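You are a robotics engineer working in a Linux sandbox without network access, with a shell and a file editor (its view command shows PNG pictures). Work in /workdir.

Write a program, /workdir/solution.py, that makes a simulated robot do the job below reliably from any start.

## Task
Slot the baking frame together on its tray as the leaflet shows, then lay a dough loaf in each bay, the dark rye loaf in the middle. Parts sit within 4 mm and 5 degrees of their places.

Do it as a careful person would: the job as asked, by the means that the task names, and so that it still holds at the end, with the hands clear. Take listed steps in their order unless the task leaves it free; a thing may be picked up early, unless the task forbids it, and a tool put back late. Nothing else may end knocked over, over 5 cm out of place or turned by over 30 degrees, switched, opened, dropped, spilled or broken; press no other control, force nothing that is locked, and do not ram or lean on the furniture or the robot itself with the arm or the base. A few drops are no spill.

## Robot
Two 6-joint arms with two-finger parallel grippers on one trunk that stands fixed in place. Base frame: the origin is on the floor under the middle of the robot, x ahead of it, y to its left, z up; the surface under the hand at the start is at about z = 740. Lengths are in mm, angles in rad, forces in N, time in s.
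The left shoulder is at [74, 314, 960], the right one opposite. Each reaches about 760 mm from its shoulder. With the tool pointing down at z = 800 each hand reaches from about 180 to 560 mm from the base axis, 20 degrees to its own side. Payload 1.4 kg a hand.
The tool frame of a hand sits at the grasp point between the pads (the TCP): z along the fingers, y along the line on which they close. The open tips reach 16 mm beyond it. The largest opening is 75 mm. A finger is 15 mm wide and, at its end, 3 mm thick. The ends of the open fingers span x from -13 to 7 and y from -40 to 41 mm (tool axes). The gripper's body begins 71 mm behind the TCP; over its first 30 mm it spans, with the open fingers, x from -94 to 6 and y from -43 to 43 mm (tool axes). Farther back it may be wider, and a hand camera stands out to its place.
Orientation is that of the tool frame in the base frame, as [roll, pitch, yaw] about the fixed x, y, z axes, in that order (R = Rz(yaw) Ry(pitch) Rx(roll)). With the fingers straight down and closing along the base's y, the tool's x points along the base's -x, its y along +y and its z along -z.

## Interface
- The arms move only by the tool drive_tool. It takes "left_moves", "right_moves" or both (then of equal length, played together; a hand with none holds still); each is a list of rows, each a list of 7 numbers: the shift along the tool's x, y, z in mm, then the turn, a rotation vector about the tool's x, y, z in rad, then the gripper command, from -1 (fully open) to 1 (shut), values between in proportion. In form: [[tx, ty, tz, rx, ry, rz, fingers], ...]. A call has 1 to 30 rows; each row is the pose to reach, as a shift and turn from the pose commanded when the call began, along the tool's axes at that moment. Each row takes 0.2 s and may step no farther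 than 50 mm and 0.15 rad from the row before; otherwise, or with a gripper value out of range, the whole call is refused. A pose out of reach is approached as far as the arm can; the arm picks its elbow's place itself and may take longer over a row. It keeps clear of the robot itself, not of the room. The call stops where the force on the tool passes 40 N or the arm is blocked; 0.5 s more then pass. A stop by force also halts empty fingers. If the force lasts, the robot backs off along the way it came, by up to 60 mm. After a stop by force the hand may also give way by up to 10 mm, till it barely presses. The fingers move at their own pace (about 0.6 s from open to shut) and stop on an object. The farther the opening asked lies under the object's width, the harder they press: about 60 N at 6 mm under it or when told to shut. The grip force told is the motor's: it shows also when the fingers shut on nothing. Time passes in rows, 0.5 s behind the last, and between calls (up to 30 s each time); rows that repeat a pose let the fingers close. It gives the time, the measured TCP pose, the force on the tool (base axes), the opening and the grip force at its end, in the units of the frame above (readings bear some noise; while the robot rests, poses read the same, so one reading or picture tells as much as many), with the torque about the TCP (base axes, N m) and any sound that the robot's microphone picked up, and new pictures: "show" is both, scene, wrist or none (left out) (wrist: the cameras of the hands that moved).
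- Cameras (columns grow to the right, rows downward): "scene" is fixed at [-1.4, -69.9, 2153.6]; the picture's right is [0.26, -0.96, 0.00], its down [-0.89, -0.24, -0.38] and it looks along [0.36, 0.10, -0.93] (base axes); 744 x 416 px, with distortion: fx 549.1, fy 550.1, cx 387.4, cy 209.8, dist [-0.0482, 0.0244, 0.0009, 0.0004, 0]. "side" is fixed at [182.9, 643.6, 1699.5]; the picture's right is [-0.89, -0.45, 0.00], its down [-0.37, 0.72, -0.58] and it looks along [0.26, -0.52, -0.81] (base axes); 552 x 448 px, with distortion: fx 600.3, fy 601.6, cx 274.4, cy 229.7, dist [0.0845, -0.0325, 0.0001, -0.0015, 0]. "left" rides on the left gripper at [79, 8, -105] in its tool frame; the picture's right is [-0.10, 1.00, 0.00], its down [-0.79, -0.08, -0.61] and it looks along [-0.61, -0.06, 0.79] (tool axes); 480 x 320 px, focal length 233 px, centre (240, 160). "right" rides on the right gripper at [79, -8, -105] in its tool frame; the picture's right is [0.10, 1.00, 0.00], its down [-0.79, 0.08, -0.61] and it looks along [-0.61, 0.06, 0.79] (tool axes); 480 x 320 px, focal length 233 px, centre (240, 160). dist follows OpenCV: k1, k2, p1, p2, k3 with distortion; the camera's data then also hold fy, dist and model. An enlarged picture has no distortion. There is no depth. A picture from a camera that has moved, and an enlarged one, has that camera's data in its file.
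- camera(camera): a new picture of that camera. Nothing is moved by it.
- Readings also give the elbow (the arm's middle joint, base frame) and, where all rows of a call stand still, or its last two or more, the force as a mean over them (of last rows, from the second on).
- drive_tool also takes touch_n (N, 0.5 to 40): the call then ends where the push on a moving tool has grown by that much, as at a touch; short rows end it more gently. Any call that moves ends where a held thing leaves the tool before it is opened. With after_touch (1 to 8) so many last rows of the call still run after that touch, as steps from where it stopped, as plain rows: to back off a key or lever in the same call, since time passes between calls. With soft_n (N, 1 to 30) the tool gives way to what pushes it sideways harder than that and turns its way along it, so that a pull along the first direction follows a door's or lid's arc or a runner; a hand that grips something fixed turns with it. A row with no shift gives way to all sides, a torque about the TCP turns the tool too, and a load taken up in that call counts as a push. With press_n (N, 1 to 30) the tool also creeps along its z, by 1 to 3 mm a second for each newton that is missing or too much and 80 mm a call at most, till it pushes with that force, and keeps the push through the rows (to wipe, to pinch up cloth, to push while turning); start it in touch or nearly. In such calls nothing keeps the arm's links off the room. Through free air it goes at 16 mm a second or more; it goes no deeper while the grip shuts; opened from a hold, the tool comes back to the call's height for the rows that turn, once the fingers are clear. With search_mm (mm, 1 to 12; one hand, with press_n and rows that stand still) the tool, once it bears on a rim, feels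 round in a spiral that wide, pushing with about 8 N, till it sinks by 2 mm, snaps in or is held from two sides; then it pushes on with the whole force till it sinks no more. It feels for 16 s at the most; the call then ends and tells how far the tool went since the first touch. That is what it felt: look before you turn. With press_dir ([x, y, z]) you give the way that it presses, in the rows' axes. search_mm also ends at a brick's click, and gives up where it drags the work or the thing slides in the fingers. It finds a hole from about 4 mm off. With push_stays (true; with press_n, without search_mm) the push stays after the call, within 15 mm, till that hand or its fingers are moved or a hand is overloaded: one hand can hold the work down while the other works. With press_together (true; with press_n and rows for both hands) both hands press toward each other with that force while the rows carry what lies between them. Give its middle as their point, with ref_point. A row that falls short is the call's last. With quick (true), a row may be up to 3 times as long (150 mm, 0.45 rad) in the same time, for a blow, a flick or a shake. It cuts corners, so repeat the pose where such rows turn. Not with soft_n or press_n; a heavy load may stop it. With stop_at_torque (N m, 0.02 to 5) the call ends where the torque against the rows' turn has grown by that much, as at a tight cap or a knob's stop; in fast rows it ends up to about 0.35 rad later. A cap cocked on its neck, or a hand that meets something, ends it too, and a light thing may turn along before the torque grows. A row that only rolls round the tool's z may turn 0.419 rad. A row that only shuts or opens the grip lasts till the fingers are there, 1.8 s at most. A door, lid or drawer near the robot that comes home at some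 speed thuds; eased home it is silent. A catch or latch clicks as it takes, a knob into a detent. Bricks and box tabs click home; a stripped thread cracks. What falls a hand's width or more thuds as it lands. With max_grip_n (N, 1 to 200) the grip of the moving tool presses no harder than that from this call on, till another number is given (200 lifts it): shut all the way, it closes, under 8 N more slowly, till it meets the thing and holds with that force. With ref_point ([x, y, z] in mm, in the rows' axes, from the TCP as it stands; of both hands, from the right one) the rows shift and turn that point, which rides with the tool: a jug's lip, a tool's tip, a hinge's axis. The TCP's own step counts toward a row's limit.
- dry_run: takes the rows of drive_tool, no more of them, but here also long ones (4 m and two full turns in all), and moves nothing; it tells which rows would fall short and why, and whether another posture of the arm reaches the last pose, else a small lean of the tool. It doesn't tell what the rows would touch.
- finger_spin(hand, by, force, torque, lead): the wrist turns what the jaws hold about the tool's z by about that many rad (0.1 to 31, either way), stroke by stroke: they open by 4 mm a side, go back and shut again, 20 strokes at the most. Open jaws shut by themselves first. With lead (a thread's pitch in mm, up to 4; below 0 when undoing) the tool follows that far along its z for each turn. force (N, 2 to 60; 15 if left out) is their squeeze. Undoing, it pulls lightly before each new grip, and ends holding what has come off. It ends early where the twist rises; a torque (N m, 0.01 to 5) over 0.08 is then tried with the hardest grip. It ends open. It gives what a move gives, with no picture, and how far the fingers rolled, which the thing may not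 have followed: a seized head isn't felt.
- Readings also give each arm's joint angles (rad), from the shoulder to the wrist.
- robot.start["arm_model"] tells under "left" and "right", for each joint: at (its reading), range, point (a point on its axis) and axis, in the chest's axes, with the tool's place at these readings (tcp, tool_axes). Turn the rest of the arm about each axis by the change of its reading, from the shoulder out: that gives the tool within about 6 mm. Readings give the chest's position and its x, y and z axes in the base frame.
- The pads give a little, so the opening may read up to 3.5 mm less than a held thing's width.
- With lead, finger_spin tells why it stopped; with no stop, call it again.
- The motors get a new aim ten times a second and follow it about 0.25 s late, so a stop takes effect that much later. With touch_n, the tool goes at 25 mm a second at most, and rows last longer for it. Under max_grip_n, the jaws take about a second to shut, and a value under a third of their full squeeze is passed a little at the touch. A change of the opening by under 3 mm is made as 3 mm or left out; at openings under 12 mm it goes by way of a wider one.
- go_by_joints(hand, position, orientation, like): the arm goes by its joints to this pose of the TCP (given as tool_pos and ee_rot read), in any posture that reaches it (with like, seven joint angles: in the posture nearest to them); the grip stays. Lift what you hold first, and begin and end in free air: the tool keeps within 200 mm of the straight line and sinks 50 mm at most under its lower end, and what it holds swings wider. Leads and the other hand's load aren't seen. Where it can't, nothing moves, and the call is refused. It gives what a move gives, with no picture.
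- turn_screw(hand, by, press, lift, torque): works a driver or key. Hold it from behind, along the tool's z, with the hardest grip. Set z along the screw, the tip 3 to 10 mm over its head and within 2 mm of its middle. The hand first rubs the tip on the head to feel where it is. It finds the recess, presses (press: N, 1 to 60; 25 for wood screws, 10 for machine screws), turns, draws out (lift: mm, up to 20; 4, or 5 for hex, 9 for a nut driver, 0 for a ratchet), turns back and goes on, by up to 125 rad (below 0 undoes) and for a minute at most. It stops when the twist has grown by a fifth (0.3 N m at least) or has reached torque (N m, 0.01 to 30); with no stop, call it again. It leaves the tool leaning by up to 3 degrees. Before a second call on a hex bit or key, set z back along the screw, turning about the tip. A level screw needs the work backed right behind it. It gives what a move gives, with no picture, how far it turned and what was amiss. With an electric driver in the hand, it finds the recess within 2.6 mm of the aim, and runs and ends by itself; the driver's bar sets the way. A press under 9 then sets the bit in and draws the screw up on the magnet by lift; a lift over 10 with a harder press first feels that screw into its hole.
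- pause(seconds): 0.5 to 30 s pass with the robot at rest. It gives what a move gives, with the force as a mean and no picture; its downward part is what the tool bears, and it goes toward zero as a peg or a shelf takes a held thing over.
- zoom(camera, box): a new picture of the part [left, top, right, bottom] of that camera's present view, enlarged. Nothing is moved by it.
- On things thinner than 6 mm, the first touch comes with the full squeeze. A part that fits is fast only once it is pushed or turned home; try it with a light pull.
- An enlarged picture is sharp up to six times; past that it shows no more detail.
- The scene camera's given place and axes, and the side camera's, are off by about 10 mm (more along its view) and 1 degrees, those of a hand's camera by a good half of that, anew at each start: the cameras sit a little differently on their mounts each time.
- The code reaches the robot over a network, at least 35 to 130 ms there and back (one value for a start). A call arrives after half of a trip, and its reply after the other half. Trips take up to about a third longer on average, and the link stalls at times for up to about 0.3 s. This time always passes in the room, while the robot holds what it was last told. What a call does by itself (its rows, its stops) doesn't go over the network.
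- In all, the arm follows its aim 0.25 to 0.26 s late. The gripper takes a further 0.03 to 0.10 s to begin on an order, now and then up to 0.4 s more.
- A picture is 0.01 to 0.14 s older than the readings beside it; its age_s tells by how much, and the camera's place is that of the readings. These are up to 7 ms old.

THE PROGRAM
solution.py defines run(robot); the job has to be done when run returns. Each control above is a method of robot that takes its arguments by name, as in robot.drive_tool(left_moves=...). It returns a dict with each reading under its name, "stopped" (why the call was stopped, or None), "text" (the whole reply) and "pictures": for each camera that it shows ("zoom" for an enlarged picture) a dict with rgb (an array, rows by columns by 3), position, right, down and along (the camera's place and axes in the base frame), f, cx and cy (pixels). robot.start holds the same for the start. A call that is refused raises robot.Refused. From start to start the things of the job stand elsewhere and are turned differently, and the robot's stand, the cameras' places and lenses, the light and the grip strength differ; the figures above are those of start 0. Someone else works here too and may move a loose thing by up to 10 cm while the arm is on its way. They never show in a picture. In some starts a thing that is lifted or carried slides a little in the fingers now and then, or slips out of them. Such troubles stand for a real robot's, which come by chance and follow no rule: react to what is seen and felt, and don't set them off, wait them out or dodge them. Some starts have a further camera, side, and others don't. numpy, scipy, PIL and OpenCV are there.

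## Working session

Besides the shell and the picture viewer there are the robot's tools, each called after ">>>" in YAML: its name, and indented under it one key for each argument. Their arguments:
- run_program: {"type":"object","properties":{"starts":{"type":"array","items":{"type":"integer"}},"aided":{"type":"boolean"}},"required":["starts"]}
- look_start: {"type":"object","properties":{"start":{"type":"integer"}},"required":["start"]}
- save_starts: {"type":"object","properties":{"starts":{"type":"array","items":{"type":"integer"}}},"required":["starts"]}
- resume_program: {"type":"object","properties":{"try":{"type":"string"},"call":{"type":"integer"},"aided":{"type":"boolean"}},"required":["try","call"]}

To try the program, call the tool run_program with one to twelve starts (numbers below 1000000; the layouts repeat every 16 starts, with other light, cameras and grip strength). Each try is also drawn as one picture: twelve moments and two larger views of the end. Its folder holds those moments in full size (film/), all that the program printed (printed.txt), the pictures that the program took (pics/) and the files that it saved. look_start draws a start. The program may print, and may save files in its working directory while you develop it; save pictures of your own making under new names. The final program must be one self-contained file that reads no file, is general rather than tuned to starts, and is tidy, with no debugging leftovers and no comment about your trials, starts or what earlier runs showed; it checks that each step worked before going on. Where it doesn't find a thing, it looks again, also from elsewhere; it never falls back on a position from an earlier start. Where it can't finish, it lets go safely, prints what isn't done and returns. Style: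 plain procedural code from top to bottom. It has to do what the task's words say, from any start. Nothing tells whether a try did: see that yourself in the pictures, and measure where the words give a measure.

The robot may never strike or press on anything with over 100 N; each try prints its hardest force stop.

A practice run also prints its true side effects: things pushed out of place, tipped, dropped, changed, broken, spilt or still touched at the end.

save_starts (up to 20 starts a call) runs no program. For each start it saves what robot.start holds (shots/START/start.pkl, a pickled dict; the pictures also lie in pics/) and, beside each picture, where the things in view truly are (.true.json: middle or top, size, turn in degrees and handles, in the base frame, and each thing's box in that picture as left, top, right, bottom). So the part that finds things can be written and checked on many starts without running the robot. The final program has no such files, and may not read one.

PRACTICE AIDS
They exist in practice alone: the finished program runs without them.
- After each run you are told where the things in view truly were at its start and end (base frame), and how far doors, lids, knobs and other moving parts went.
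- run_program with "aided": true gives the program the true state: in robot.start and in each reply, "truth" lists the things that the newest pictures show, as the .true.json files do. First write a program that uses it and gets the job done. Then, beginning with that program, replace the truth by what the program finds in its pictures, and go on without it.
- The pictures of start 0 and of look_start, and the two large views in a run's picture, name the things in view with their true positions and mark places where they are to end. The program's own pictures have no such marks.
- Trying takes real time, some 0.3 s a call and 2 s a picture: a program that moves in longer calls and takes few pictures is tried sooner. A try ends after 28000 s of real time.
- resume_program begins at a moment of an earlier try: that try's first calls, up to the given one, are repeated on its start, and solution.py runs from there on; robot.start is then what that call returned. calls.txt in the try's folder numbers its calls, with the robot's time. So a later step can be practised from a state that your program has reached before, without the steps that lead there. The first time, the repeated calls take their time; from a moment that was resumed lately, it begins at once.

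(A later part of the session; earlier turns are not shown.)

>>> run_program:
  starts: [1,10,5]
  aided: true

```text
start 1: the program ran to its end; ended at 2684 s after 1376 calls; force stops 0; side effects: none; picture: runs/029_start1/film.png
truly, at the start (base frame, mm): frame baking tray middle [383.0, -108.0, 748.0], turned 87.0 degrees; long frame side middle [520.0, -115.0, 767.0], turned -93.0 degrees; long frame side middle [574.0, -4.0, 767.0], turned -92.0 degrees; frame cross board middle [338.0, 110.0, 767.0], turned -3.0 degrees; frame cross board middle [522.0, 191.0, 767.0], turned 3.0 degrees; frame cross board middle [405.0, 241.0, 767.0], turned -4.0 degrees; frame cross board middle [452.0, 332.0, 767.0], turned 26.0 degrees; rye dough loaf middle [285.0, -390.0, 765.0], turned 112.0 degrees; white dough loaf middle [482.0, -369.0, 771.0], turned -120.0 degrees; white dough loaf middle [626.0, -378.0, 765.0], turned 159.0 degrees; floured loaf board middle [454.0, -412.0, 746.0], turned -82.0 degrees
truly, at the end (base frame, mm): frame baking tray middle [335.0, -139.0, 748.0], turned -175.0 degrees; long frame side middle [337.0, -207.0, 772.0], turned 6.0 degrees; long frame side middle [327.0, -80.0, 771.0], turned -174.0 degrees; frame cross board middle [289.0, -148.0, 772.0], turned -86.0 degrees; frame cross board middle [376.0, -138.0, 772.0], turned -86.0 degrees; frame cross board middle [201.0, -158.0, 772.0], turned 94.0 degrees; frame cross board middle [463.0, -128.0, 772.0], turned -86.0 degrees; rye dough loaf middle [237.0, -188.0, 791.0], turned 64.0 degrees; white dough loaf middle [422.0, -131.0, 763.0], turned -84.0 degrees; white dough loaf middle [626.0, -378.0, 765.0], turned 159.0 degrees; floured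 loaf board middle [454.0, -412.0, 746.0], turned -82.0 degrees
Not in place: the long side -64 mm from the tray's middle; the long side +64 mm from the tray's middle; the cross board -44 mm from the tray's middle; the cross board +44 mm from the tray's middle; the rye loaf +0 mm from the tray's middle; the white loaf -88 mm from the tray's middle.
calls 1376 real 3172

start 10: the program ran to its end; ended at 2815 s after 1546 calls; force stops 1, the hardest at 61 N; side effects: none; picture: runs/029_start10/film.png
truly, at the start (base frame, mm): frame baking tray middle [369.0, -30.0, 748.0], turned -88.0 degrees; long frame side middle [499.0, -71.0, 767.0], turned -90.0 degrees; long frame side middle [539.0, -8.0, 767.0], turned -86.0 degrees; frame cross board middle [426.0, 176.0, 767.0], turned -1.0 degrees; frame cross board middle [383.0, 236.0, 767.0], turned -2.0 degrees; frame cross board middle [316.0, 285.0, 767.0], turned 2.0 degrees; frame cross board middle [398.0, 368.0, 767.0], turned 19.0 degrees; rye dough loaf middle [286.0, -309.0, 771.0], turned 141.0 degrees; white dough loaf middle [419.0, -330.0, 771.0], turned 13.0 degrees; white dough loaf middle [482.0, -445.0, 771.0], turned 102.0 degrees; floured loaf board middle [398.0, -379.0, 746.0], turned -88.0 degrees; baking frame leaflet middle [713.0, -117.0, 873.0], turned -103.0 degrees
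truly, at the end (base frame, mm): frame baking tray middle [370.0, -30.0, 748.0], turned -88.0 degrees; long frame side middle [441.0, -33.0, 771.0], turned -87.0 degrees; long frame side middle [314.0, -39.0, 771.0], turned -87.0 degrees; frame cross board middle [383.0, -168.0, 772.0], turned 3.0 degrees; frame cross board middle [375.0, 8.0, 772.0], turned 3.0 degrees; frame cross board middle [380.0, -80.0, 772.0], turned 3.0 degrees; frame cross board middle [371.0, 96.0, 772.0], turned 3.0 degrees; rye dough loaf middle [393.0, -119.0, 763.0], turned 30.0 degrees; white dough loaf middle [400.0, 207.0, 759.0], turned -3.0 degrees; white dough loaf middle [367.0, 57.0, 763.0], turned -178.0 degrees; floured loaf board middle [396.0, -379.0, 746.0], turned -88.0 degrees
Not in place: the long side -64 mm from the tray's middle; the long side +64 mm from the tray's middle; the cross board -132 mm from the tray's middle; the cross board -44 mm from the tray's middle; the cross board +44 mm from the tray's middle; the cross board +132 mm from the tray's middle; the rye loaf +0 mm from the tray's middle; the white loaf -88 mm from the tray's middle.
calls 1546 real 3362

start 5: the program ran to its end; ended at 3458 s after 1801 calls; force stops 0; side effects: frame loaf2 broken; picture: runs/029_start5/film.png
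truly, at the start (base frame, mm): frame baking tray middle [415.0, -20.0, 748.0], turned -88.0 degrees; long frame side middle [549.0, -43.0, 767.0], turned -87.0 degrees; long frame side middle [629.0, -21.0, 767.0], turned -95.0 degrees; frame cross board middle [447.0, 189.0, 767.0], turned 6.0 degrees; frame cross board middle [392.0, 237.0, 767.0], turned 6.0 degrees; frame cross board middle [350.0, 284.0, 767.0], turned -6.0 degrees; frame cross board middle [588.0, 318.0, 767.0], turned 6.0 degrees; rye dough loaf middle [273.0, -378.0, 771.0], turned -68.0 degrees; white dough loaf middle [367.0, -387.0, 771.0], turned -60.0 degrees; white dough loaf middle [538.0, -321.0, 771.0], turned 61.0 degrees; floured loaf board middle [408.0, -358.0, 746.0], turned -72.0 degrees
truly, at the end (base frame, mm): frame baking tray middle [420.0, -47.0, 748.0], turned -87.0 degrees; long frame side middle [486.0, -51.0, 771.0], turned -87.0 degrees; long frame side middle [360.0, -59.0, 771.0], turned -87.0 degrees; frame cross board middle [420.0, -11.0, 772.0], turned 3.0 degrees; frame cross board middle [425.0, -98.0, 771.0], turned 3.0 degrees; frame cross board middle [415.0, 77.0, 772.0], turned 3.0 degrees; frame cross board middle [431.0, -186.0, 772.0], turned 3.0 degrees; rye dough loaf middle [427.0, -146.0, 763.0], turned 2.0 degrees; white dough loaf middle [412.0, 39.0, 763.0], turned 5.0 degrees; white dough loaf middle [526.0, 283.0, 759.0], turned 87.0 degrees; floured loaf board middle [408.0, -358.0, 746.0], turned -72.0 degrees
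Not in place: the long side -64 mm from the tray's middle; the long side +64 mm from the tray's middle; the cross board -132 mm from the tray's middle; the cross board -44 mm from the tray's middle; the cross board +44 mm from the tray's middle; the cross board +132 mm from the tray's middle; the rye loaf +0 mm from the tray's middle; the white loaf -88 mm from the tray's middle.
calls 1801 real 4199
```

```bash
cd /workdir && ls && ls runs | tail -8 && wc -l dev/p*.py && cat dev/exp.py && cat dev/ll.sh dev/lg.sh dev/build.sh
```

```text
dev
dev_bak_ctx5
pics
runs
shots
solution.py
solution_025.py
start0
v
027_start155
028_start1
028_start10
028_start143
028_start3
029_start1
029_start10
029_start5
   218 dev/p1.py
   248 dev/p2.py
   181 dev/p3.py
   257 dev/p4.py
   459 dev/p5.py
   225 dev/p6.py
   605 dev/p7.py
    12 dev/pc.py
  2205 total
# experiment: wrong beliefs and loaves let fall into wrong bays
_put=put
def put(world,arm,goal,around):
    t=arm['held'];k=t['kind'];n=DEV.setdefault('cnt',{})
    if around:
        n[k]=n.get(k,0)+1;rng=np.random.default_rng(int(abs(goal()[0,3])*10))
        if (k,n[k])==('long',1):
            tr=of_kind(world,'tray')[0];tr['T']=tr['T']@upright(*rng.normal(size=2)*25,0,rng.normal()*.1);SAY('== TRAY SHIFTED')
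            for c in of_kind(world,'cross')[:2]: c['T']=c['T']@upright(40,12,0,.1)
        if (k,n[k])==('rye',1):
            pose=aligned(place_on_tray(world,'white',-88.),goal())@upright(*rng.normal(size=2)*(3,4),0,rng.normal()*.05)@inverse(t['T'])
            travel(world,arm,pose);slide(world,arm,raised(pose,50));SAY('== LET FALL');set_fingers(world,arm,70);slide(world,arm,raised(pose,90));set_fingers(world,arm,0)
            return False
    return _put(world,arm,goal,around)
_bring=bring
def bring(world,kind,at):
    if kind=='white' and not DEV.get('f'):
        DEV['f']=1;t=min(of_kind(world,kind),key=lambda t:abs(middle(t)[0]-450));p=plan_turn(world,t);SAY('== FLIP '+desc(p))
        if p['cost']<np.inf:
            turn_over(world,p);t=[l for l in of_kind(world,kind) if l['overturned']]
            p=plan_direct(world,t,raised(goal_for(world,kind,at),24),True) if t else dict(cost=np.inf);SAY('== BAD '+desc(p))
            if p['cost']<np.inf: carry(world,p,lambda:goal_for(world,kind,at),of_kind(world,'tray','long','cross'));return
    _bring(world,kind,at)
# ll.sh RUN [pattern] : compact log from the first loaf on
awk "/${2:-== (white|rye)}/{p=1} p" /workdir/runs/$1/log.txt | grep -v ' look \| z[78][0-9][0-9] miss' | sed 's/-0\.00/0/g; s/0\.00/0/g; s/stopped in row/row/; s/(right hand): the held thing.*//; s/(left hand): the held thing.*//; s/ tilt 0.0 0.0//; s/\(\.[0-9]\)[0-9]/\1/g; s/\.0 / /g; s/grip miss/gm/' | awk '/==/{printf "\n%s ",$1} {$1=""; printf "%s;", substr($0,1,150)}' | sed 's/==//' | cut -c1-${3:-330}; echo
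# lg.sh RUN c0 c1 [all]
awk -v a=$2 -v b=$3 -v all=$4 '{c=substr($1,2)+0} c>=a && c<=b && (all!="" || $2!="look")' /workdir/runs/$1/log.txt | sed 's/-0\.00/0/g; s/0\.00/0/g' | cut -c1-170
cd /workdir; if [ "$1" = final ]; then cat dev/p[0-9].py | grep -v '#DEV' > solution.py; else cat dev/p[0-9].py dev/dbg.py > solution.py; fi; [ "$1" = exp ] && cat dev/exp.py >> solution.py; python -c "import solution" && wc -l solution.py
```

```bash
cd /workdir && cat dev/p7*.py
```

```text
# ---------------------------------------------------------------- taking and putting

LOAF_SQUEEZE = 4.5
LOAF_RELEASE = 56.0
LOAF_PATS = (49.0, LOAF_RELEASE) * 3  # they stop a loaf rocking and keep it midway between the fingers
LOAF_PINCH = 46.5
LOAF_LOOSE = 47.0  # fingers that stop wider than this have not got a proper hold
BOARD_RELEASE = THICK + 16
FLAT = np.array([1, 1, 0, 0, 0, 1])

# The heights at which a part is checked on its way down, how near it should be there, and how much height counts.
STAGES = {"long": ((22, 2.5, 0.3), (3.5, 1.3, 0.4)),
          "cross": ((HEIGHT + 6, 1.8, 0.3), (SLOT_DEPTH + 6, 1.3, 0.3)),
          "white": ((40, 2.0, 0.3), (0, 1.4, 0.6)),
          "rye": ((40, 2.0, 0.3), (0, 1.4, 0.6))}


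def aligned(T, other):
    """T or its half turn, whichever points more like the other pose; the parts look the same either way round."""
    return T @ HALF_TURN if T[:3, 0] @ other[:3, 0] < 0 else T


def offset(thing, goal):
    return step_between(goal, aligned(placed(thing), goal))


def let_go(world, arm, opening):
    thing, arm["held"] = arm["held"], None
    thing.update(T=placed(thing), parent=None, shape=SHAPES[thing["kind"]])
    set_fingers(world, arm, opening)


def withdraw(world, arm):
    if apply(arm["tool"]["T"], key_points(arm))[:, 2].min() < work_top(world) + 10:
        slide(world, arm, backed(arm["tool"]["T"], 40), 7, free=False)
    rise(world, arm)


def keeps_hold(world, arm):
    """Tells whether the thing is still between the fingers; if not, it is no longer known where it is."""
    thing = arm["held"]
    if thing and not 0.55 < arm["width"] / thing["shape"]["size"][abs(thing["T"][1, :3]).argmax()] < 1.3:
        SAY("DROPPED width %.1f" % arm["width"])  #DEV
        world.update(things=others_than(world, thing), slips=world["slips"] + 1)
        let_go(world, arm, min(OPEN, arm["width"] + 12))
        withdraw(world, arm)
    return arm["held"] is not None


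def take(world, plan):
    """Shuts the fingers on the thing. Tells whether it was where it should be and is now between them."""
    arm, thing = plan["arm"], plan["thing"]

    def aim(height):
        pose = stance(thing) @ plan["take"]
        points = apply(pose, plan["points"])
        return backed(pose, max(height, (floor_at(world, points) + 1 - points[:, 2]).max()))

    if not travel(world, arm, aim(60), plan["opening"]):
        return False
    look(world, arm, [thing], [thing])
    if not is_seen(thing) or pose_costs(world, arm, thing, aim(2)[None], plan["points"], 0.02)[0] == np.inf:
        return False
    for height in (corners(thing)[:, 2].max() + 7 - apply(aim(0), plan["points"])[:, 2].min(), 0):
        slide(world, arm, aim(height), 8, height > 0)
        look(world, arm)
        if not is_seen(thing, 0.45 if height else 0.3):
            return False
        settle(world, arm, aim(height), 1.6, 0.3 if height else 0.8, 4, height > 0)
        if not height: SAY("grip miss %.1f" % miss(arm, aim(0), 1))  #DEV
        if miss(arm, aim(height), 0.3 if height else 1) > 8:
            return False
    set_fingers(world, arm, 0, max_grip_n=LOAF_SQUEEZE + min(1, world["slips"]) if is_loaf(thing) else 200)
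    if is_loaf(thing) and arm["width"] > LOAF_LOOSE:
        SAY("regrip w%.1f" % arm["width"])  #DEV
        set_fingers(world, arm, LOAF_RELEASE)
        set_fingers(world, arm, 0)
    slip = step_between(arm["tool"]["T"], aim(0)) * (1, 0, 1, 0, 1, 0)
    thing.update(T=nudge(np.eye(4), slip) @ inverse(plan["held"]), parent=arm["tool"], level=False)
    if is_loaf(thing):
        shape, squash = thing["shape"], (1, (arm["width"] + 0.8) / LOAF_SIZE[1], 1)
        thing["shape"] = dict(shape, hull=shape["hull"] * squash, blocks=shape["blocks"] * squash)
    arm["held"] = thing
    DEV["held"] = inverse(plan["held"])  #DEV
    return keeps_hold(world, arm)


def watch(world, arm, around, widely=False):
    """Looks at the held thing and those around its goal, and follows what has slid. Tells whether all are there."""
    if not keeps_hold(world, arm):
        return False
    views = look(world, arm, [arm["held"]] + around, [arm["held"]] * widely)
    for thing in [t for t in [arm["held"]] + around if t["found"] < (0.45 if is_loaf(t) else 0.62) * t["shown"]]:
        before = dict(thing)
        follow_thing(world, views, thing, 6 if thing["parent"] else 3)
        SAY("stray %s %d/%d -> %d/%d %s" % (thing["kind"], before["found"], before["shown"], thing["found"], thing["shown"], fs(step_between(before["T"], thing["T"]))))  #DEV
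        if thing["found"] < max(before["found"] + 0.1 * before["shown"], 0.4 * thing["shown"]):
            thing.update(before)
    return all(is_seen(t) for t in around if t["kind"] != "cross" and t["shown"] > 60)


def guide(world, arm, aim, around, within, upward):
    """Brings the loaded tool to the pose that aim() tells, by trimming and looking. Tells whether it got near."""
    for _ in range(3):
        if not keeps_hold(world, arm) or (arm["tool"]["T"] - aim())[2, 3] > 9:
            return False
        if not (settle(world, arm, aim(), 0.55 * within, upward) and watch(world, arm, around)):
            return False
        SAY("z%d miss %.1f %s" % (placed(arm["held"])[2, 3], miss(arm, aim()), fs(step_between(aim() @ arm["held"]["T"], placed(arm["held"])))))  #DEV
        if miss(arm, aim()) < within:
            break
    return miss(arm, aim()) < within + 2


def put(world, arm, goal, around):
    """Carries the held thing to the pose that goal() tells and lowers it there. Tells whether it got there.

    With no things around it, the goal is a spot on the bare table.
    """
    thing = arm["held"]

    def aim(height):
        pose = goal() @ inverse(thing["T"])
        if is_loaf(thing) and around:
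            height += max(4, FRAME_TOP - apply(pose, FINGER_WAIST)[2])
        return raised(pose, max(height, goal()[2, 3] + 4 - apply(pose, gripper_points(arm["width"]))[:, 2].min()))

    if not (travel(world, arm, aim(0)) and watch(world, arm, around, True)):
        return False
    SAY("in hand " + fs(step_between(DEV["held"], thing["T"])) + " w%.1f" % arm["width"])  #DEV
    if pose_costs(world, arm, thing, aim(4)[None], gripper_points(20), 0.02)[0] == np.inf:
        return False
    if not around:
        return slide(world, arm, aim(25), 8) and watch(world, arm, []) and slide(world, arm, aim(3), 4, free=False)
    for height, within, upward in STAGES[thing["kind"]]:
        if not (slide(world, arm, aim(height), 6) and guide(world, arm, lambda: aim(height), around, within, upward)):
            return False
    if thing["kind"] == "cross":
        if not dip(world, arm, aim(SLOT_DEPTH - 11)):
            return False
        SAY("dipped " + fs(step_between(raised(goal(), SLOT_DEPTH - 11), placed(thing))))  #DEV
        if not (slide(world, arm, aim(-2), 4, free=False) and watch(world, arm, around)):
            return False
        SAY("seated " + fs(step_between(goal(), placed(thing))))  #DEV
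        return corners(thing)[::2, 2].max() - goal()[2, 3] < 12
    return True


def release(world, arm, floor, around):
    """Lets go of the held thing just over its floor and draws back. Tells whether it is seen to rest there."""
    thing = arm["held"]
    let_go(world, arm, (LOAF_RELEASE if around else 64) if is_loaf(thing) else BOARD_RELEASE)
    if is_loaf(thing) and around:
        set_fingers(world, arm, *LOAF_PATS)
    thing["T"] = upright(*middle(thing)[:2], floor, yaw_of(thing["T"]))
    withdraw(world, arm)
    look(world, arm, [thing] + around, [thing])
    return is_seen(thing)


def set_down(world, arm):
    """Lowers what the hand holds till it rests on something, and lets go."""
    down, points = -arm["tool"]["T"][2, :3], corners(arm["held"])
    depths = np.arange(0, max(1, (points[:, 2] - floor_at(world, points)).min()), 5)[:30]
    drive(world, arm, [[*(depth * down).tolist(), 0, 0, 0, 1] for depth in depths], touch_n=15)
    arm.update(command=arm["angles"], anchored=False)
    arm["held"]["doubtful"] = True
    let_go(world, arm, min(OPEN, arm["width"] + 14))
    withdraw(world, arm)


def set_aside(world, arm, homes=()):
    """Puts what the hand holds back where it came from, or on another free spot that it can reach."""
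    thing = arm["held"]
    spots = [spot @ end for spot in [*homes, *free_spots(world, thing)] for end in (np.eye(4), HALF_TURN)]
    if spots:
        costs = pose_costs(world, arm, thing, spots @ inverse(thing["T"]), gripper_points(arm["width"] + 16), 0.05)
        costs += [swing_cost(thing, placed(thing), spot) + np.linalg.norm(spot[:3, 3] - middle(thing)) / 200 for spot in spots]
        costs[2 * len(homes):] += 2
        spot = spots[costs.argmin()]
        SAY("set aside %.1f %s" % (costs.min(), fmt(spot)))  #DEV
        if put(world, arm, lambda: spot, []):
            release(world, arm, spot[2, 3], [])
    if keeps_hold(world, arm):
        set_down(world, arm)


def carry(world, plan, goal, around):
    """Takes a thing to its goal and lets go. If that fails, it ends on the table and all is looked over again."""
    arm, thing = plan["arm"], plan["thing"]
    grip = stance(thing) @ plan["take"]
    make_way(world, arm)
    if take(world, plan):
        home = upright(*placed(thing)[:3, 3], yaw_of(placed(thing)))
        for _ in range(3):
            if put(world, arm, lambda: goal() @ plan["end"], around) and release(world, arm, goal()[2, 3], around):
                SAY("left at " + fs(offset(thing, goal())))  #DEV
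                return
            if not keeps_hold(world, arm):
                break
            SAY("PUT FAILED")  #DEV
            rise(world, arm)
            follow_work(world, arm)
        doubt_things(world)
        if keeps_hold(world, arm):
            set_aside(world, arm, [home])
    doubt_things(world)
    arm["failed"].append(grip)
    withdraw(world, arm)
    SAY("SEARCH")  #DEV
    search(world, ("tray", thing["kind"]))


def stand_up(world, plan):
    """One hand holds a fallen board up; the other takes it over and sets it down on its edge."""
    board, giver, taker = plan["thing"], plan["arm"], plan["taker"]
    grip = board["T"] @ plan["take"]
    make_way(world, giver)
    if take(world, plan) and travel(world, giver, plan["pose"] @ inverse(board["T"])) and watch(world, giver, [], True):
        costs = takeover_costs(world, taker, board, [placed(board)], [inverse(board["T"])], 0.1).ravel()
        giver["held"] = dict(board)
        board.update(T=placed(board), parent=None)
        SAY("takeover %.1f" % costs.min())  #DEV
        if costs.min() < np.inf and take(world, dict(pick(grips_for(board, True), costs.argmin()), arm=taker, thing=board)):
            let_go(world, giver, OPEN)
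            slide(world, giver, backed(giver["tool"]["T"], 60), free=False)
            make_way(world, taker)
            if keeps_hold(world, taker):
                set_aside(world, taker)
        else:
            withdraw(world, taker)
            make_way(world, giver)
            world["things"] = others_than(world, board)
    if keeps_hold(world, giver):
        world["things"] = others_than(world, board)
        travel(world, giver, grip)
        set_down(world, giver)
    giver["failed"].append(grip)
    withdraw(world, giver)
    SAY("SEARCH")  #DEV
    search(world, ("tray", board["kind"]))


def turn_over(world, plan):
    """Lifts an overturned loaf by one end, so that it hangs, and trails it down onto its flat side."""
    loaf, arm, spot = plan["thing"], plan["arm"], plan["spot"]
    grip, pose = stance(loaf) @ plan["take"], raised(spot, 4) @ plan["end"] @ plan["held"]
    ahead = (apply(pose, 12 * UP) - spot[:3, 3]) * (1, 1, 0)
    height = 36 + np.linalg.norm(ahead)
    arc = [frame(100 * (share - 1) * unit(ahead) + height * (1 - share ** 2) * UP) @ pose for share in eased(130, 7)]
    make_way(world, arm)
    if take(world, plan):
        loaf["T"] = frame((0, 0, 32), turn((0, np.pi / 2, 0))) @ frame(-UP * LOAF_SIZE[2] / 2)
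        if travel(world, arm, arc[0]) and slide(world, arm, arc[0], 6):
            follow(world, arm, [nearest_angles(arm, T)[0] for T in arc], free=False)
            loaf["T"] = inverse(plan["held"])
    if keeps_hold(world, arm):
        set_down(world, arm)
    arm["failed"].append(grip)
    withdraw(world, arm)
    look_again(world, loaf)


def drag(world, board, goal, around):
    """Shifts the assembled frame on the tray by one of its cross boards."""
    plan = plan_move(world, board, board["T"], goal, snug=True)
    SAY("== drag " + desc(plan) + fs(offset(board, goal)))  #DEV
    if plan["cost"] == np.inf:
        return
    arm = plan["arm"]

    def aim():
        return raised(aligned(goal, placed(board)), 2) @ inverse(board["T"])

    make_way(world, arm)
    if take(world, plan) and slide(world, arm, aim(), 3, free=False):
        guide(world, arm, aim, around, 1.2, 0.45)
    if keeps_hold(world, arm):
        let_go(world, arm, THICK + 12)
    withdraw(world, arm)
    look(world, arm, around, [board] + [t for t in around if t["kind"] != "tray"])


def reach_into_bay(goal, R, point):
    """The tool, turned by R, with its tips as near the point as the bay's boards allow, and its widest opening there."""
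    x, _, z = apply(inverse(goal), point)
    pose = frame(apply(goal, (x, 0, z)) - R @ (-1, 0, 16), R)
    pose = raised(pose, max(0, FRAME_TOP - apply(pose, FINGER_WAIST)[2]))
    outline = np.vstack([np.linspace((6, 0, 16), (6, 0, -24), 20), np.linspace((-8, 0, 16), (-35, 0, -24), 20)])
    x, _, z = apply(inverse(goal) @ pose, outline).T
    x, end = x[z < HEIGHT + 1], SLOTS["cross"][1] - THICK / 2 - 2.5
    shift = np.clip(0, -end - x.min(initial=0), end - x.max(initial=0))
    return frame(shift * goal[:3, 0]) @ pose, LOAF_RELEASE + min(12, 0.4 * (apply(pose, FINGER_WAIST)[2] - FRAME_TOP))


def nudge_loaf(world, loaf, goal):
    """Reaches into the bay on both sides of a loaf, pinches it lightly and slides it to the bay's middle.

    A loaf that is propped on the frame is taken by its upper half. One that lies to a side is first pinched
    straight at several places, beginning at the end beside which the fingers find most room.
    """
    grips = grips_for(loaf, True)
    ways = ways_to_take(world, loaf, raised(goal, 40), dict(grips, cost=25 * (grips["take"][:, 2, 0] + 0.15) ** 2))
    plan, step = plan_move(world, loaf, goal, raised(goal, LOAF_FALL), True, ways), offset(loaf, goal)
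    SAY("== nudge " + desc(plan) + fs(step))  #DEV
    if plan["cost"] == np.inf:
        return
    arm, R = plan["arm"], (goal @ plan["end"] @ plan["held"])[:3, :3]
    lying = aligned(stance(loaf), goal)

    def station(along):
        return reach_into_bay(goal, R, apply(lying, (along, 0, LOAF_TIPS)))

    def on_loaf(pose):
        return apply(inverse(lying) @ pose, (-1, 0, 16))

    flat = loaf["level"] or loaf["overturned"]
    if not flat:
        places = [20 * np.sign(lying[2, 0])]
    elif abs(step[1]) + 25 * abs(step[5]) > 3:
        ends = {end: on_loaf(station(38 * end)[0]) for end in (-1, 1)}
        end = min(ends, key=lambda e: abs(ends[e][1]) + width_share(ends[e][0]) * LOAF_SIZE[1] / 2)
        places = [38 * end, 22 * end, -22 * end, 0]
    else:
        places = [0]
    start, opening = station(places[0])
    make_way(world, arm)
    if not travel(world, arm, raised(start, 40), opening):
        return
    look(world, arm)
    slide(world, arm, raised(start, 40), 5)
    settle(world, arm, raised(start, 40), 1.0, 0.6, 4)
    for along in places:
        pose = station(along)[0]
        if along != places[0]:
            slide(world, arm, raised(arm["tool"]["T"], 9), 5, free=False)
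            slide(world, arm, raised(pose, 9), 5, free=False)
        slide(world, arm, pose, 5, free=False)
        look(world, arm)
        settle(world, arm, pose, 1.0, 0.6, 4, free=False)
        SAY("nudge miss " + fs(step_between(pose, arm["tool"]["T"])))  #DEV
        if miss(arm, pose, 1) > 6:
            break
        pinch = LOAF_PINCH * width_share(on_loaf(pose)[0]) * flat
        set_fingers(world, arm, *LOAF_PATS[:4 * flat], pinch, max_grip_n=LOAF_SQUEEZE)
        if along == places[-1]:
            ahead = (arm["tool"]["T"] - pose)[:3, 3] @ goal[:3, 0] + on_loaf(pose)[0]
            pose = reach_into_bay(goal, R, apply(goal, (ahead, 0, LOAF_TIPS)))[0]
            if miss(arm, pose, 1) > 6:
                slide(world, arm, pose, 3, free=False)
            settle(world, arm, pose, 0.8, 0.5, 4, free=False)
            SAY("nudged " + fs(step_between(pose, arm["tool"]["T"])) + " w%.1f" % arm["width"])  #DEV
        set_fingers(world, arm, LOAF_RELEASE)
        set_fingers(world, arm, *LOAF_PATS)
    withdraw(world, arm)


def follow_work(world, arm):
    """Finds the tray again if it has been moved, and takes what stands on it along."""
    tray = of_kind(world, "tray")[0]
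    if not is_seen(tray):
        views = fixed_views(world, QUARTERS[0])
        found = detect(views, "tray", [arm["held"]])
        if found:
            shift = aligned(found["T"], tray["T"]) @ inverse(tray["T"])
            for thing in [t for t in others_than(world, arm["held"]) if distance_to(tray, t["T"][:3, 3]) < 5]:
                thing["T"] = shift @ thing["T"]
                follow_thing(world, views, thing, 3)


# ---------------------------------------------------------------- the job

FRAME = [("long", y) for y in SLOTS["cross"]] + [("cross", x) for x in SLOTS["long"]]
BAYS = [("white", 88.0), ("rye", 0.0), ("white", -88.0)]
PLACES = FRAME + BAYS
MOST_TRIES = 16
NAMES = {"long": "long side", "cross": "cross board", "white": "white loaf", "rye": "rye loaf"}


def place_on_tray(world, kind, at):
    """Where the leaflet has the part: at tells how far from the middle of the tray."""
    T = of_kind(world, "tray")[0]["T"]
    tray = upright(*T[:2, 3], TABLE + TRAY_FLOOR, yaw_of(T) % np.pi)
    return tray @ (upright(0, at, 0, 0) if kind == "long" else upright(at, 0, 0, np.pi / 2))


def lies_at(world, thing, kind, at):
    step = offset(thing, place_on_tray(world, kind, at))
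    turned = np.linalg.norm(step[5 if is_loaf(thing) else 3:])
    return not thing["parent"] and np.hypot(step[0] / 1.5, step[1]) < 25 and turned < 0.6


def occupant(world, kind, at):
    return next((thing for thing in of_kind(world, kind) if lies_at(world, thing, kind, at)), None)


def misplacement(world, kind, at):
    """The step from the part's place on the tray to the part."""
    thing = occupant(world, kind, at)
    return offset(thing, place_on_tray(world, kind, at)) if thing and thing["level"] else np.full(6, np.inf)


def is_within(step, share=1.0):
    """Whether a misplacement is within that share of what the task allows."""
    return np.hypot(*step[:2]) <= 4 * share and abs(step[5]) <= 5 * DEG * share


def goal_for(world, kind, at):
    """The part's place, adapted to the long sides that stand already."""
    goal = place_on_tray(world, kind, at)
    sides = [(y, occupant(world, "long", y)) for y in SLOTS["cross"] if kind != "long" or y != at]
    sides = [nudge(place_on_tray(world, "long", y), offset(t, place_on_tray(world, "long", y))) for y, t in sides if t]
    if kind == "long":
        return nudge(goal, 0.6 * step_between(goal, sides[0] @ upright(0, 2 * at, 0, 0)) * FLAT) if sides else goal
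    if len(sides) < 2:
        return goal
    a, b = (apply(T, (at, 0, 0)) for T in sides)
    adapted = upright(*(a + b)[:2] / 2, goal[2, 3], np.arctan2(*(b - a)[[1, 0]]))
    return adapted @ frame((np.clip(step_between(adapted, goal)[0], -3, 3) * (kind in LOAVES), 0, 0))


def crosses_in(world):
    return sum(occupant(world, "cross", x) is not None for x in SLOTS["long"])


def is_seated(world, kind, at, slack):
    """Whether the part sits well enough to go on; slack widens the limit for a long side that can still swing."""
    thing = occupant(world, kind, at)
    if not thing or not thing["level"]:
        return False
    if kind != "long" or crosses_in(world) > 1:
        return True
    step = offset(thing, goal_for(world, kind, at))
    return max(abs(step[0]), abs(step[1]) + SLOTS["long"][-1] * abs(step[5])) < slack * (4.5 if crosses_in(world) else 1.7)


def right_boards(world):
    """Stands a fallen board up. Tells whether there was one that could be taken."""
    for board in of_kind(world, *LENGTH):
        if abs(board["T"][2, 2]) < 0.55 and (plan := plan_handover(world, board))["cost"] < np.inf:
            SAY("== stand up %s %s %.1f %s" % (board["kind"], plan["arm"]["hand"], plan["cost"], fmt(plan["pose"])))  #DEV
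            stand_up(world, plan)
            return True
    return False


def right_loaves(world):
    """Makes one move toward righting a loaf that fell on its back or into a wrong bay. Tells whether it made one.

    A loaf comes out of a bay only by its narrow end, and only once it lies straight.
    """
    for loaf in of_kind(world, *LOAVES):
        bay = next((bay for bay in BAYS if lies_at(world, loaf, *bay) and middle(loaf)[2] < FRAME_TOP - 15), None)
        if not (loaf["overturned"] or (bay and bay[0] != loaf["kind"])):
            continue
        plan = plan_turn(world, loaf)
        SAY("== turn over %s %s" % (desc(plan), fmt(plan.get("spot", loaf["T"]))))  #DEV
        if plan["cost"] < np.inf:
            turn_over(world, plan)
            return True
        if bay:
            nudge_loaf(world, loaf, goal_for(world, *bay))
            look_again(world, loaf)
            return True
    return False


def bring(world, kind, at):
    """Makes one move toward filling a place."""
    if lacking(world, (kind,)):
        search(world, ("tray", kind))
        if not of_kind(world, "tray") or is_seated(world, kind, at, 1):
            return
    if right_boards(world) or (kind in LOAVES and right_loaves(world)):
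        return
    there, goal = occupant(world, kind, at), goal_for(world, kind, at)
    if there and kind == "long" and crosses_in(world):
        drag(world, there, goal, of_kind(world, "tray"))
        return
    if there and is_loaf(there) and middle(there)[2] < FRAME_TOP:
        nudge_loaf(world, there, goal)
        look_again(world, there)
        return
    used = [occupant(world, *place) for place in PLACES if place != (kind, at)]
    things = [t for t in others_than(world, *used) if t["kind"] == kind and stance(t)[2, 2] >= 0.55]
    things = [there] if there else [t for t in things if is_over_tray(world, t)] or things
    if not things:
        return
    goal = raised(goal, LOAF_FALL * (kind in LOAVES))
    plan = plan_direct(world, things, goal, kind in LOAVES)
    SAY("== %s %s %s" % (kind, at, desc(plan)))  #DEV
    if plan["cost"] > 18:
        make_way(world, None)
        find_plank(world, overview(world))
        for thing in things:
            peek(world, handiest_arm(world, thing), middle(thing), 0, [thing])
        plan, detour = (planner(world, things, goal, kind in LOAVES) for planner in (plan_direct, plan_detour))
        SAY("== detour %s %s" % (desc(detour), fmt(detour.get("spot", goal))))  #DEV
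        if detour["cost"] + 8 < plan["cost"]:
            carry(world, detour, lambda: detour["spot"], [])
            return
    if plan["cost"] < np.inf:
        around = of_kind(world, "tray") + [t for t in used if t and not is_loaf(t)]
        carry(world, plan, lambda: goal_for(world, kind, at), around)


def centre_frame(world):
    """Drags the assembled frame toward the middle of the tray, if it stands off that. Tells whether it did."""
    steps = {place: misplacement(world, *place) for place in FRAME}
    if world["drags"] >= 4 or all(is_within(step, 0.65 + 0.08 * world["drags"]) for step in steps.values()):
        return False
    world["drags"] += 1
    worst = max((FRAME[2], FRAME[-1]), key=lambda p: np.hypot(*steps[p][:2]) + SLOTS["cross"][1] * abs(steps[p][5]))
    around = of_kind(world, "tray") + [occupant(world, *place) for place in FRAME if place != worst]
    drag(world, occupant(world, *worst), place_on_tray(world, *worst), around)
    return True


def touch_up(world):
    """Pats the loaves that lie too far off their places and off the middle of their bays. Tells whether there were any."""
    crooked = [bay for bay in BAYS if occupant(world, *bay) and not is_within(misplacement(world, *bay), 0.72)
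               and not is_within(offset(occupant(world, *bay), goal_for(world, *bay)), 0.3)]
    for place in crooked:
        nudge_loaf(world, occupant(world, *place), goal_for(world, *place))
    return bool(crooked)


def inspect(world):
    """Looks the work over closely with all cameras."""
    search(world, ("tray",))
    for tray in of_kind(world, "tray"):
        SAY("before  " + " ".join("%s(%.1f %.1f %.1f)" % (p[0][0], *(misplacement(world, *p)[[0, 1, 5]] / (1, 1, DEG))) for p in PLACES))  #DEV
        views = [peek(world, arm, middle(tray), 0, [tray]) for arm in world["arms"]]
        make_way(world, None)
        refresh(world, views + fixed_views(world, surroundings([tray])))
        SAY("inspect " + " ".join("%s(%.1f %.1f %.1f)" % (p[0][0], *(misplacement(world, *p)[[0, 1, 5]] / (1, 1, DEG))) for p in PLACES))  #DEV


def assemble(world):
    """Fills the places in their order, and goes back to any whose part doesn't sit well."""
    tries = dict.fromkeys(PLACES + [None], 0)
    inspected = False
    while of_kind(world, "tray"):
        places = FRAME + [bay for bay in BAYS if tries[bay] < MOST_TRIES]
        place = next((p for p in places if not is_seated(world, *p, 1 + 0.1 * min(8, tries[p]))), None)
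        if place is None and not inspected:
            inspect(world)
            inspected = True
            continue
        tries[place] += 1
        if tries[place] > (MOST_TRIES if place else MOST_TRIES / 2):
            return
        inspected = False
        if place in FRAME:
            bring(world, *place)
        elif centre_frame(world):
            inspect(world)
        elif place:
            bring(world, *place)
        elif not touch_up(world):
            return


def report(world):
    if not of_kind(world, "tray"):
        print("Not done: the tray was not found.")
        return
    steps = [(kind, at, misplacement(world, kind, at)) for kind, at in PLACES]
    SAY("FINAL " + " ".join("%s(%.1f %.1f %.1f)" % (k[0], s[0], s[1], s[5] / DEG) for k, _, s in steps))  #DEV
    undone = ["the %s %+.0f mm from the tray's middle" % (NAMES[kind], at)
              for kind, at, step in steps if not is_within(step)]
    print("Not in place: " + "; ".join(undone) + "." if undone else "The frame is together and the loaves are in their bays.")


def run(robot):
    start = robot.start
    world = dict(robot=robot, arms=[make_arm(start, hand) for hand in SIDE], things=[], planks=[], cameras=[],
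                 drags=0, slips=0, begun=False)
    for name in ("scene", "side"):
        if name in start["pictures"]:
            picture = start["pictures"][name]
            camera = node(camera_pose(picture), spread((8, 8, 15), 0.7), name=name, gains=colour_cast([picture]))
            camera["whole"] = make_view(picture, camera)
            world["cameras"].append(camera)
    DEV["w"] = world  #DEV
    try:
        make_way(world, None)
        calibrate_fixed(world)
        for arm in world["arms"]:
            calibrate_arm(world, arm)
        if lacking(world, ("tray", "long", "cross")):
            search(world, ("tray", "long", "cross"))
        if of_kind(world, "tray"):
            world["ground"] = Delaunay(surroundings(of_kind(world, "tray", "long", "cross") + world["planks"], 20)[:, :2])
            world["begun"] = True
            assemble(world)
    except robot.Refused as refusal:
        print("The robot refused a call:", refusal)
        for arm in world["arms"]:
            if arm["held"]:
                set_down(world, arm)
    make_way(world, None)
    report(world)
```

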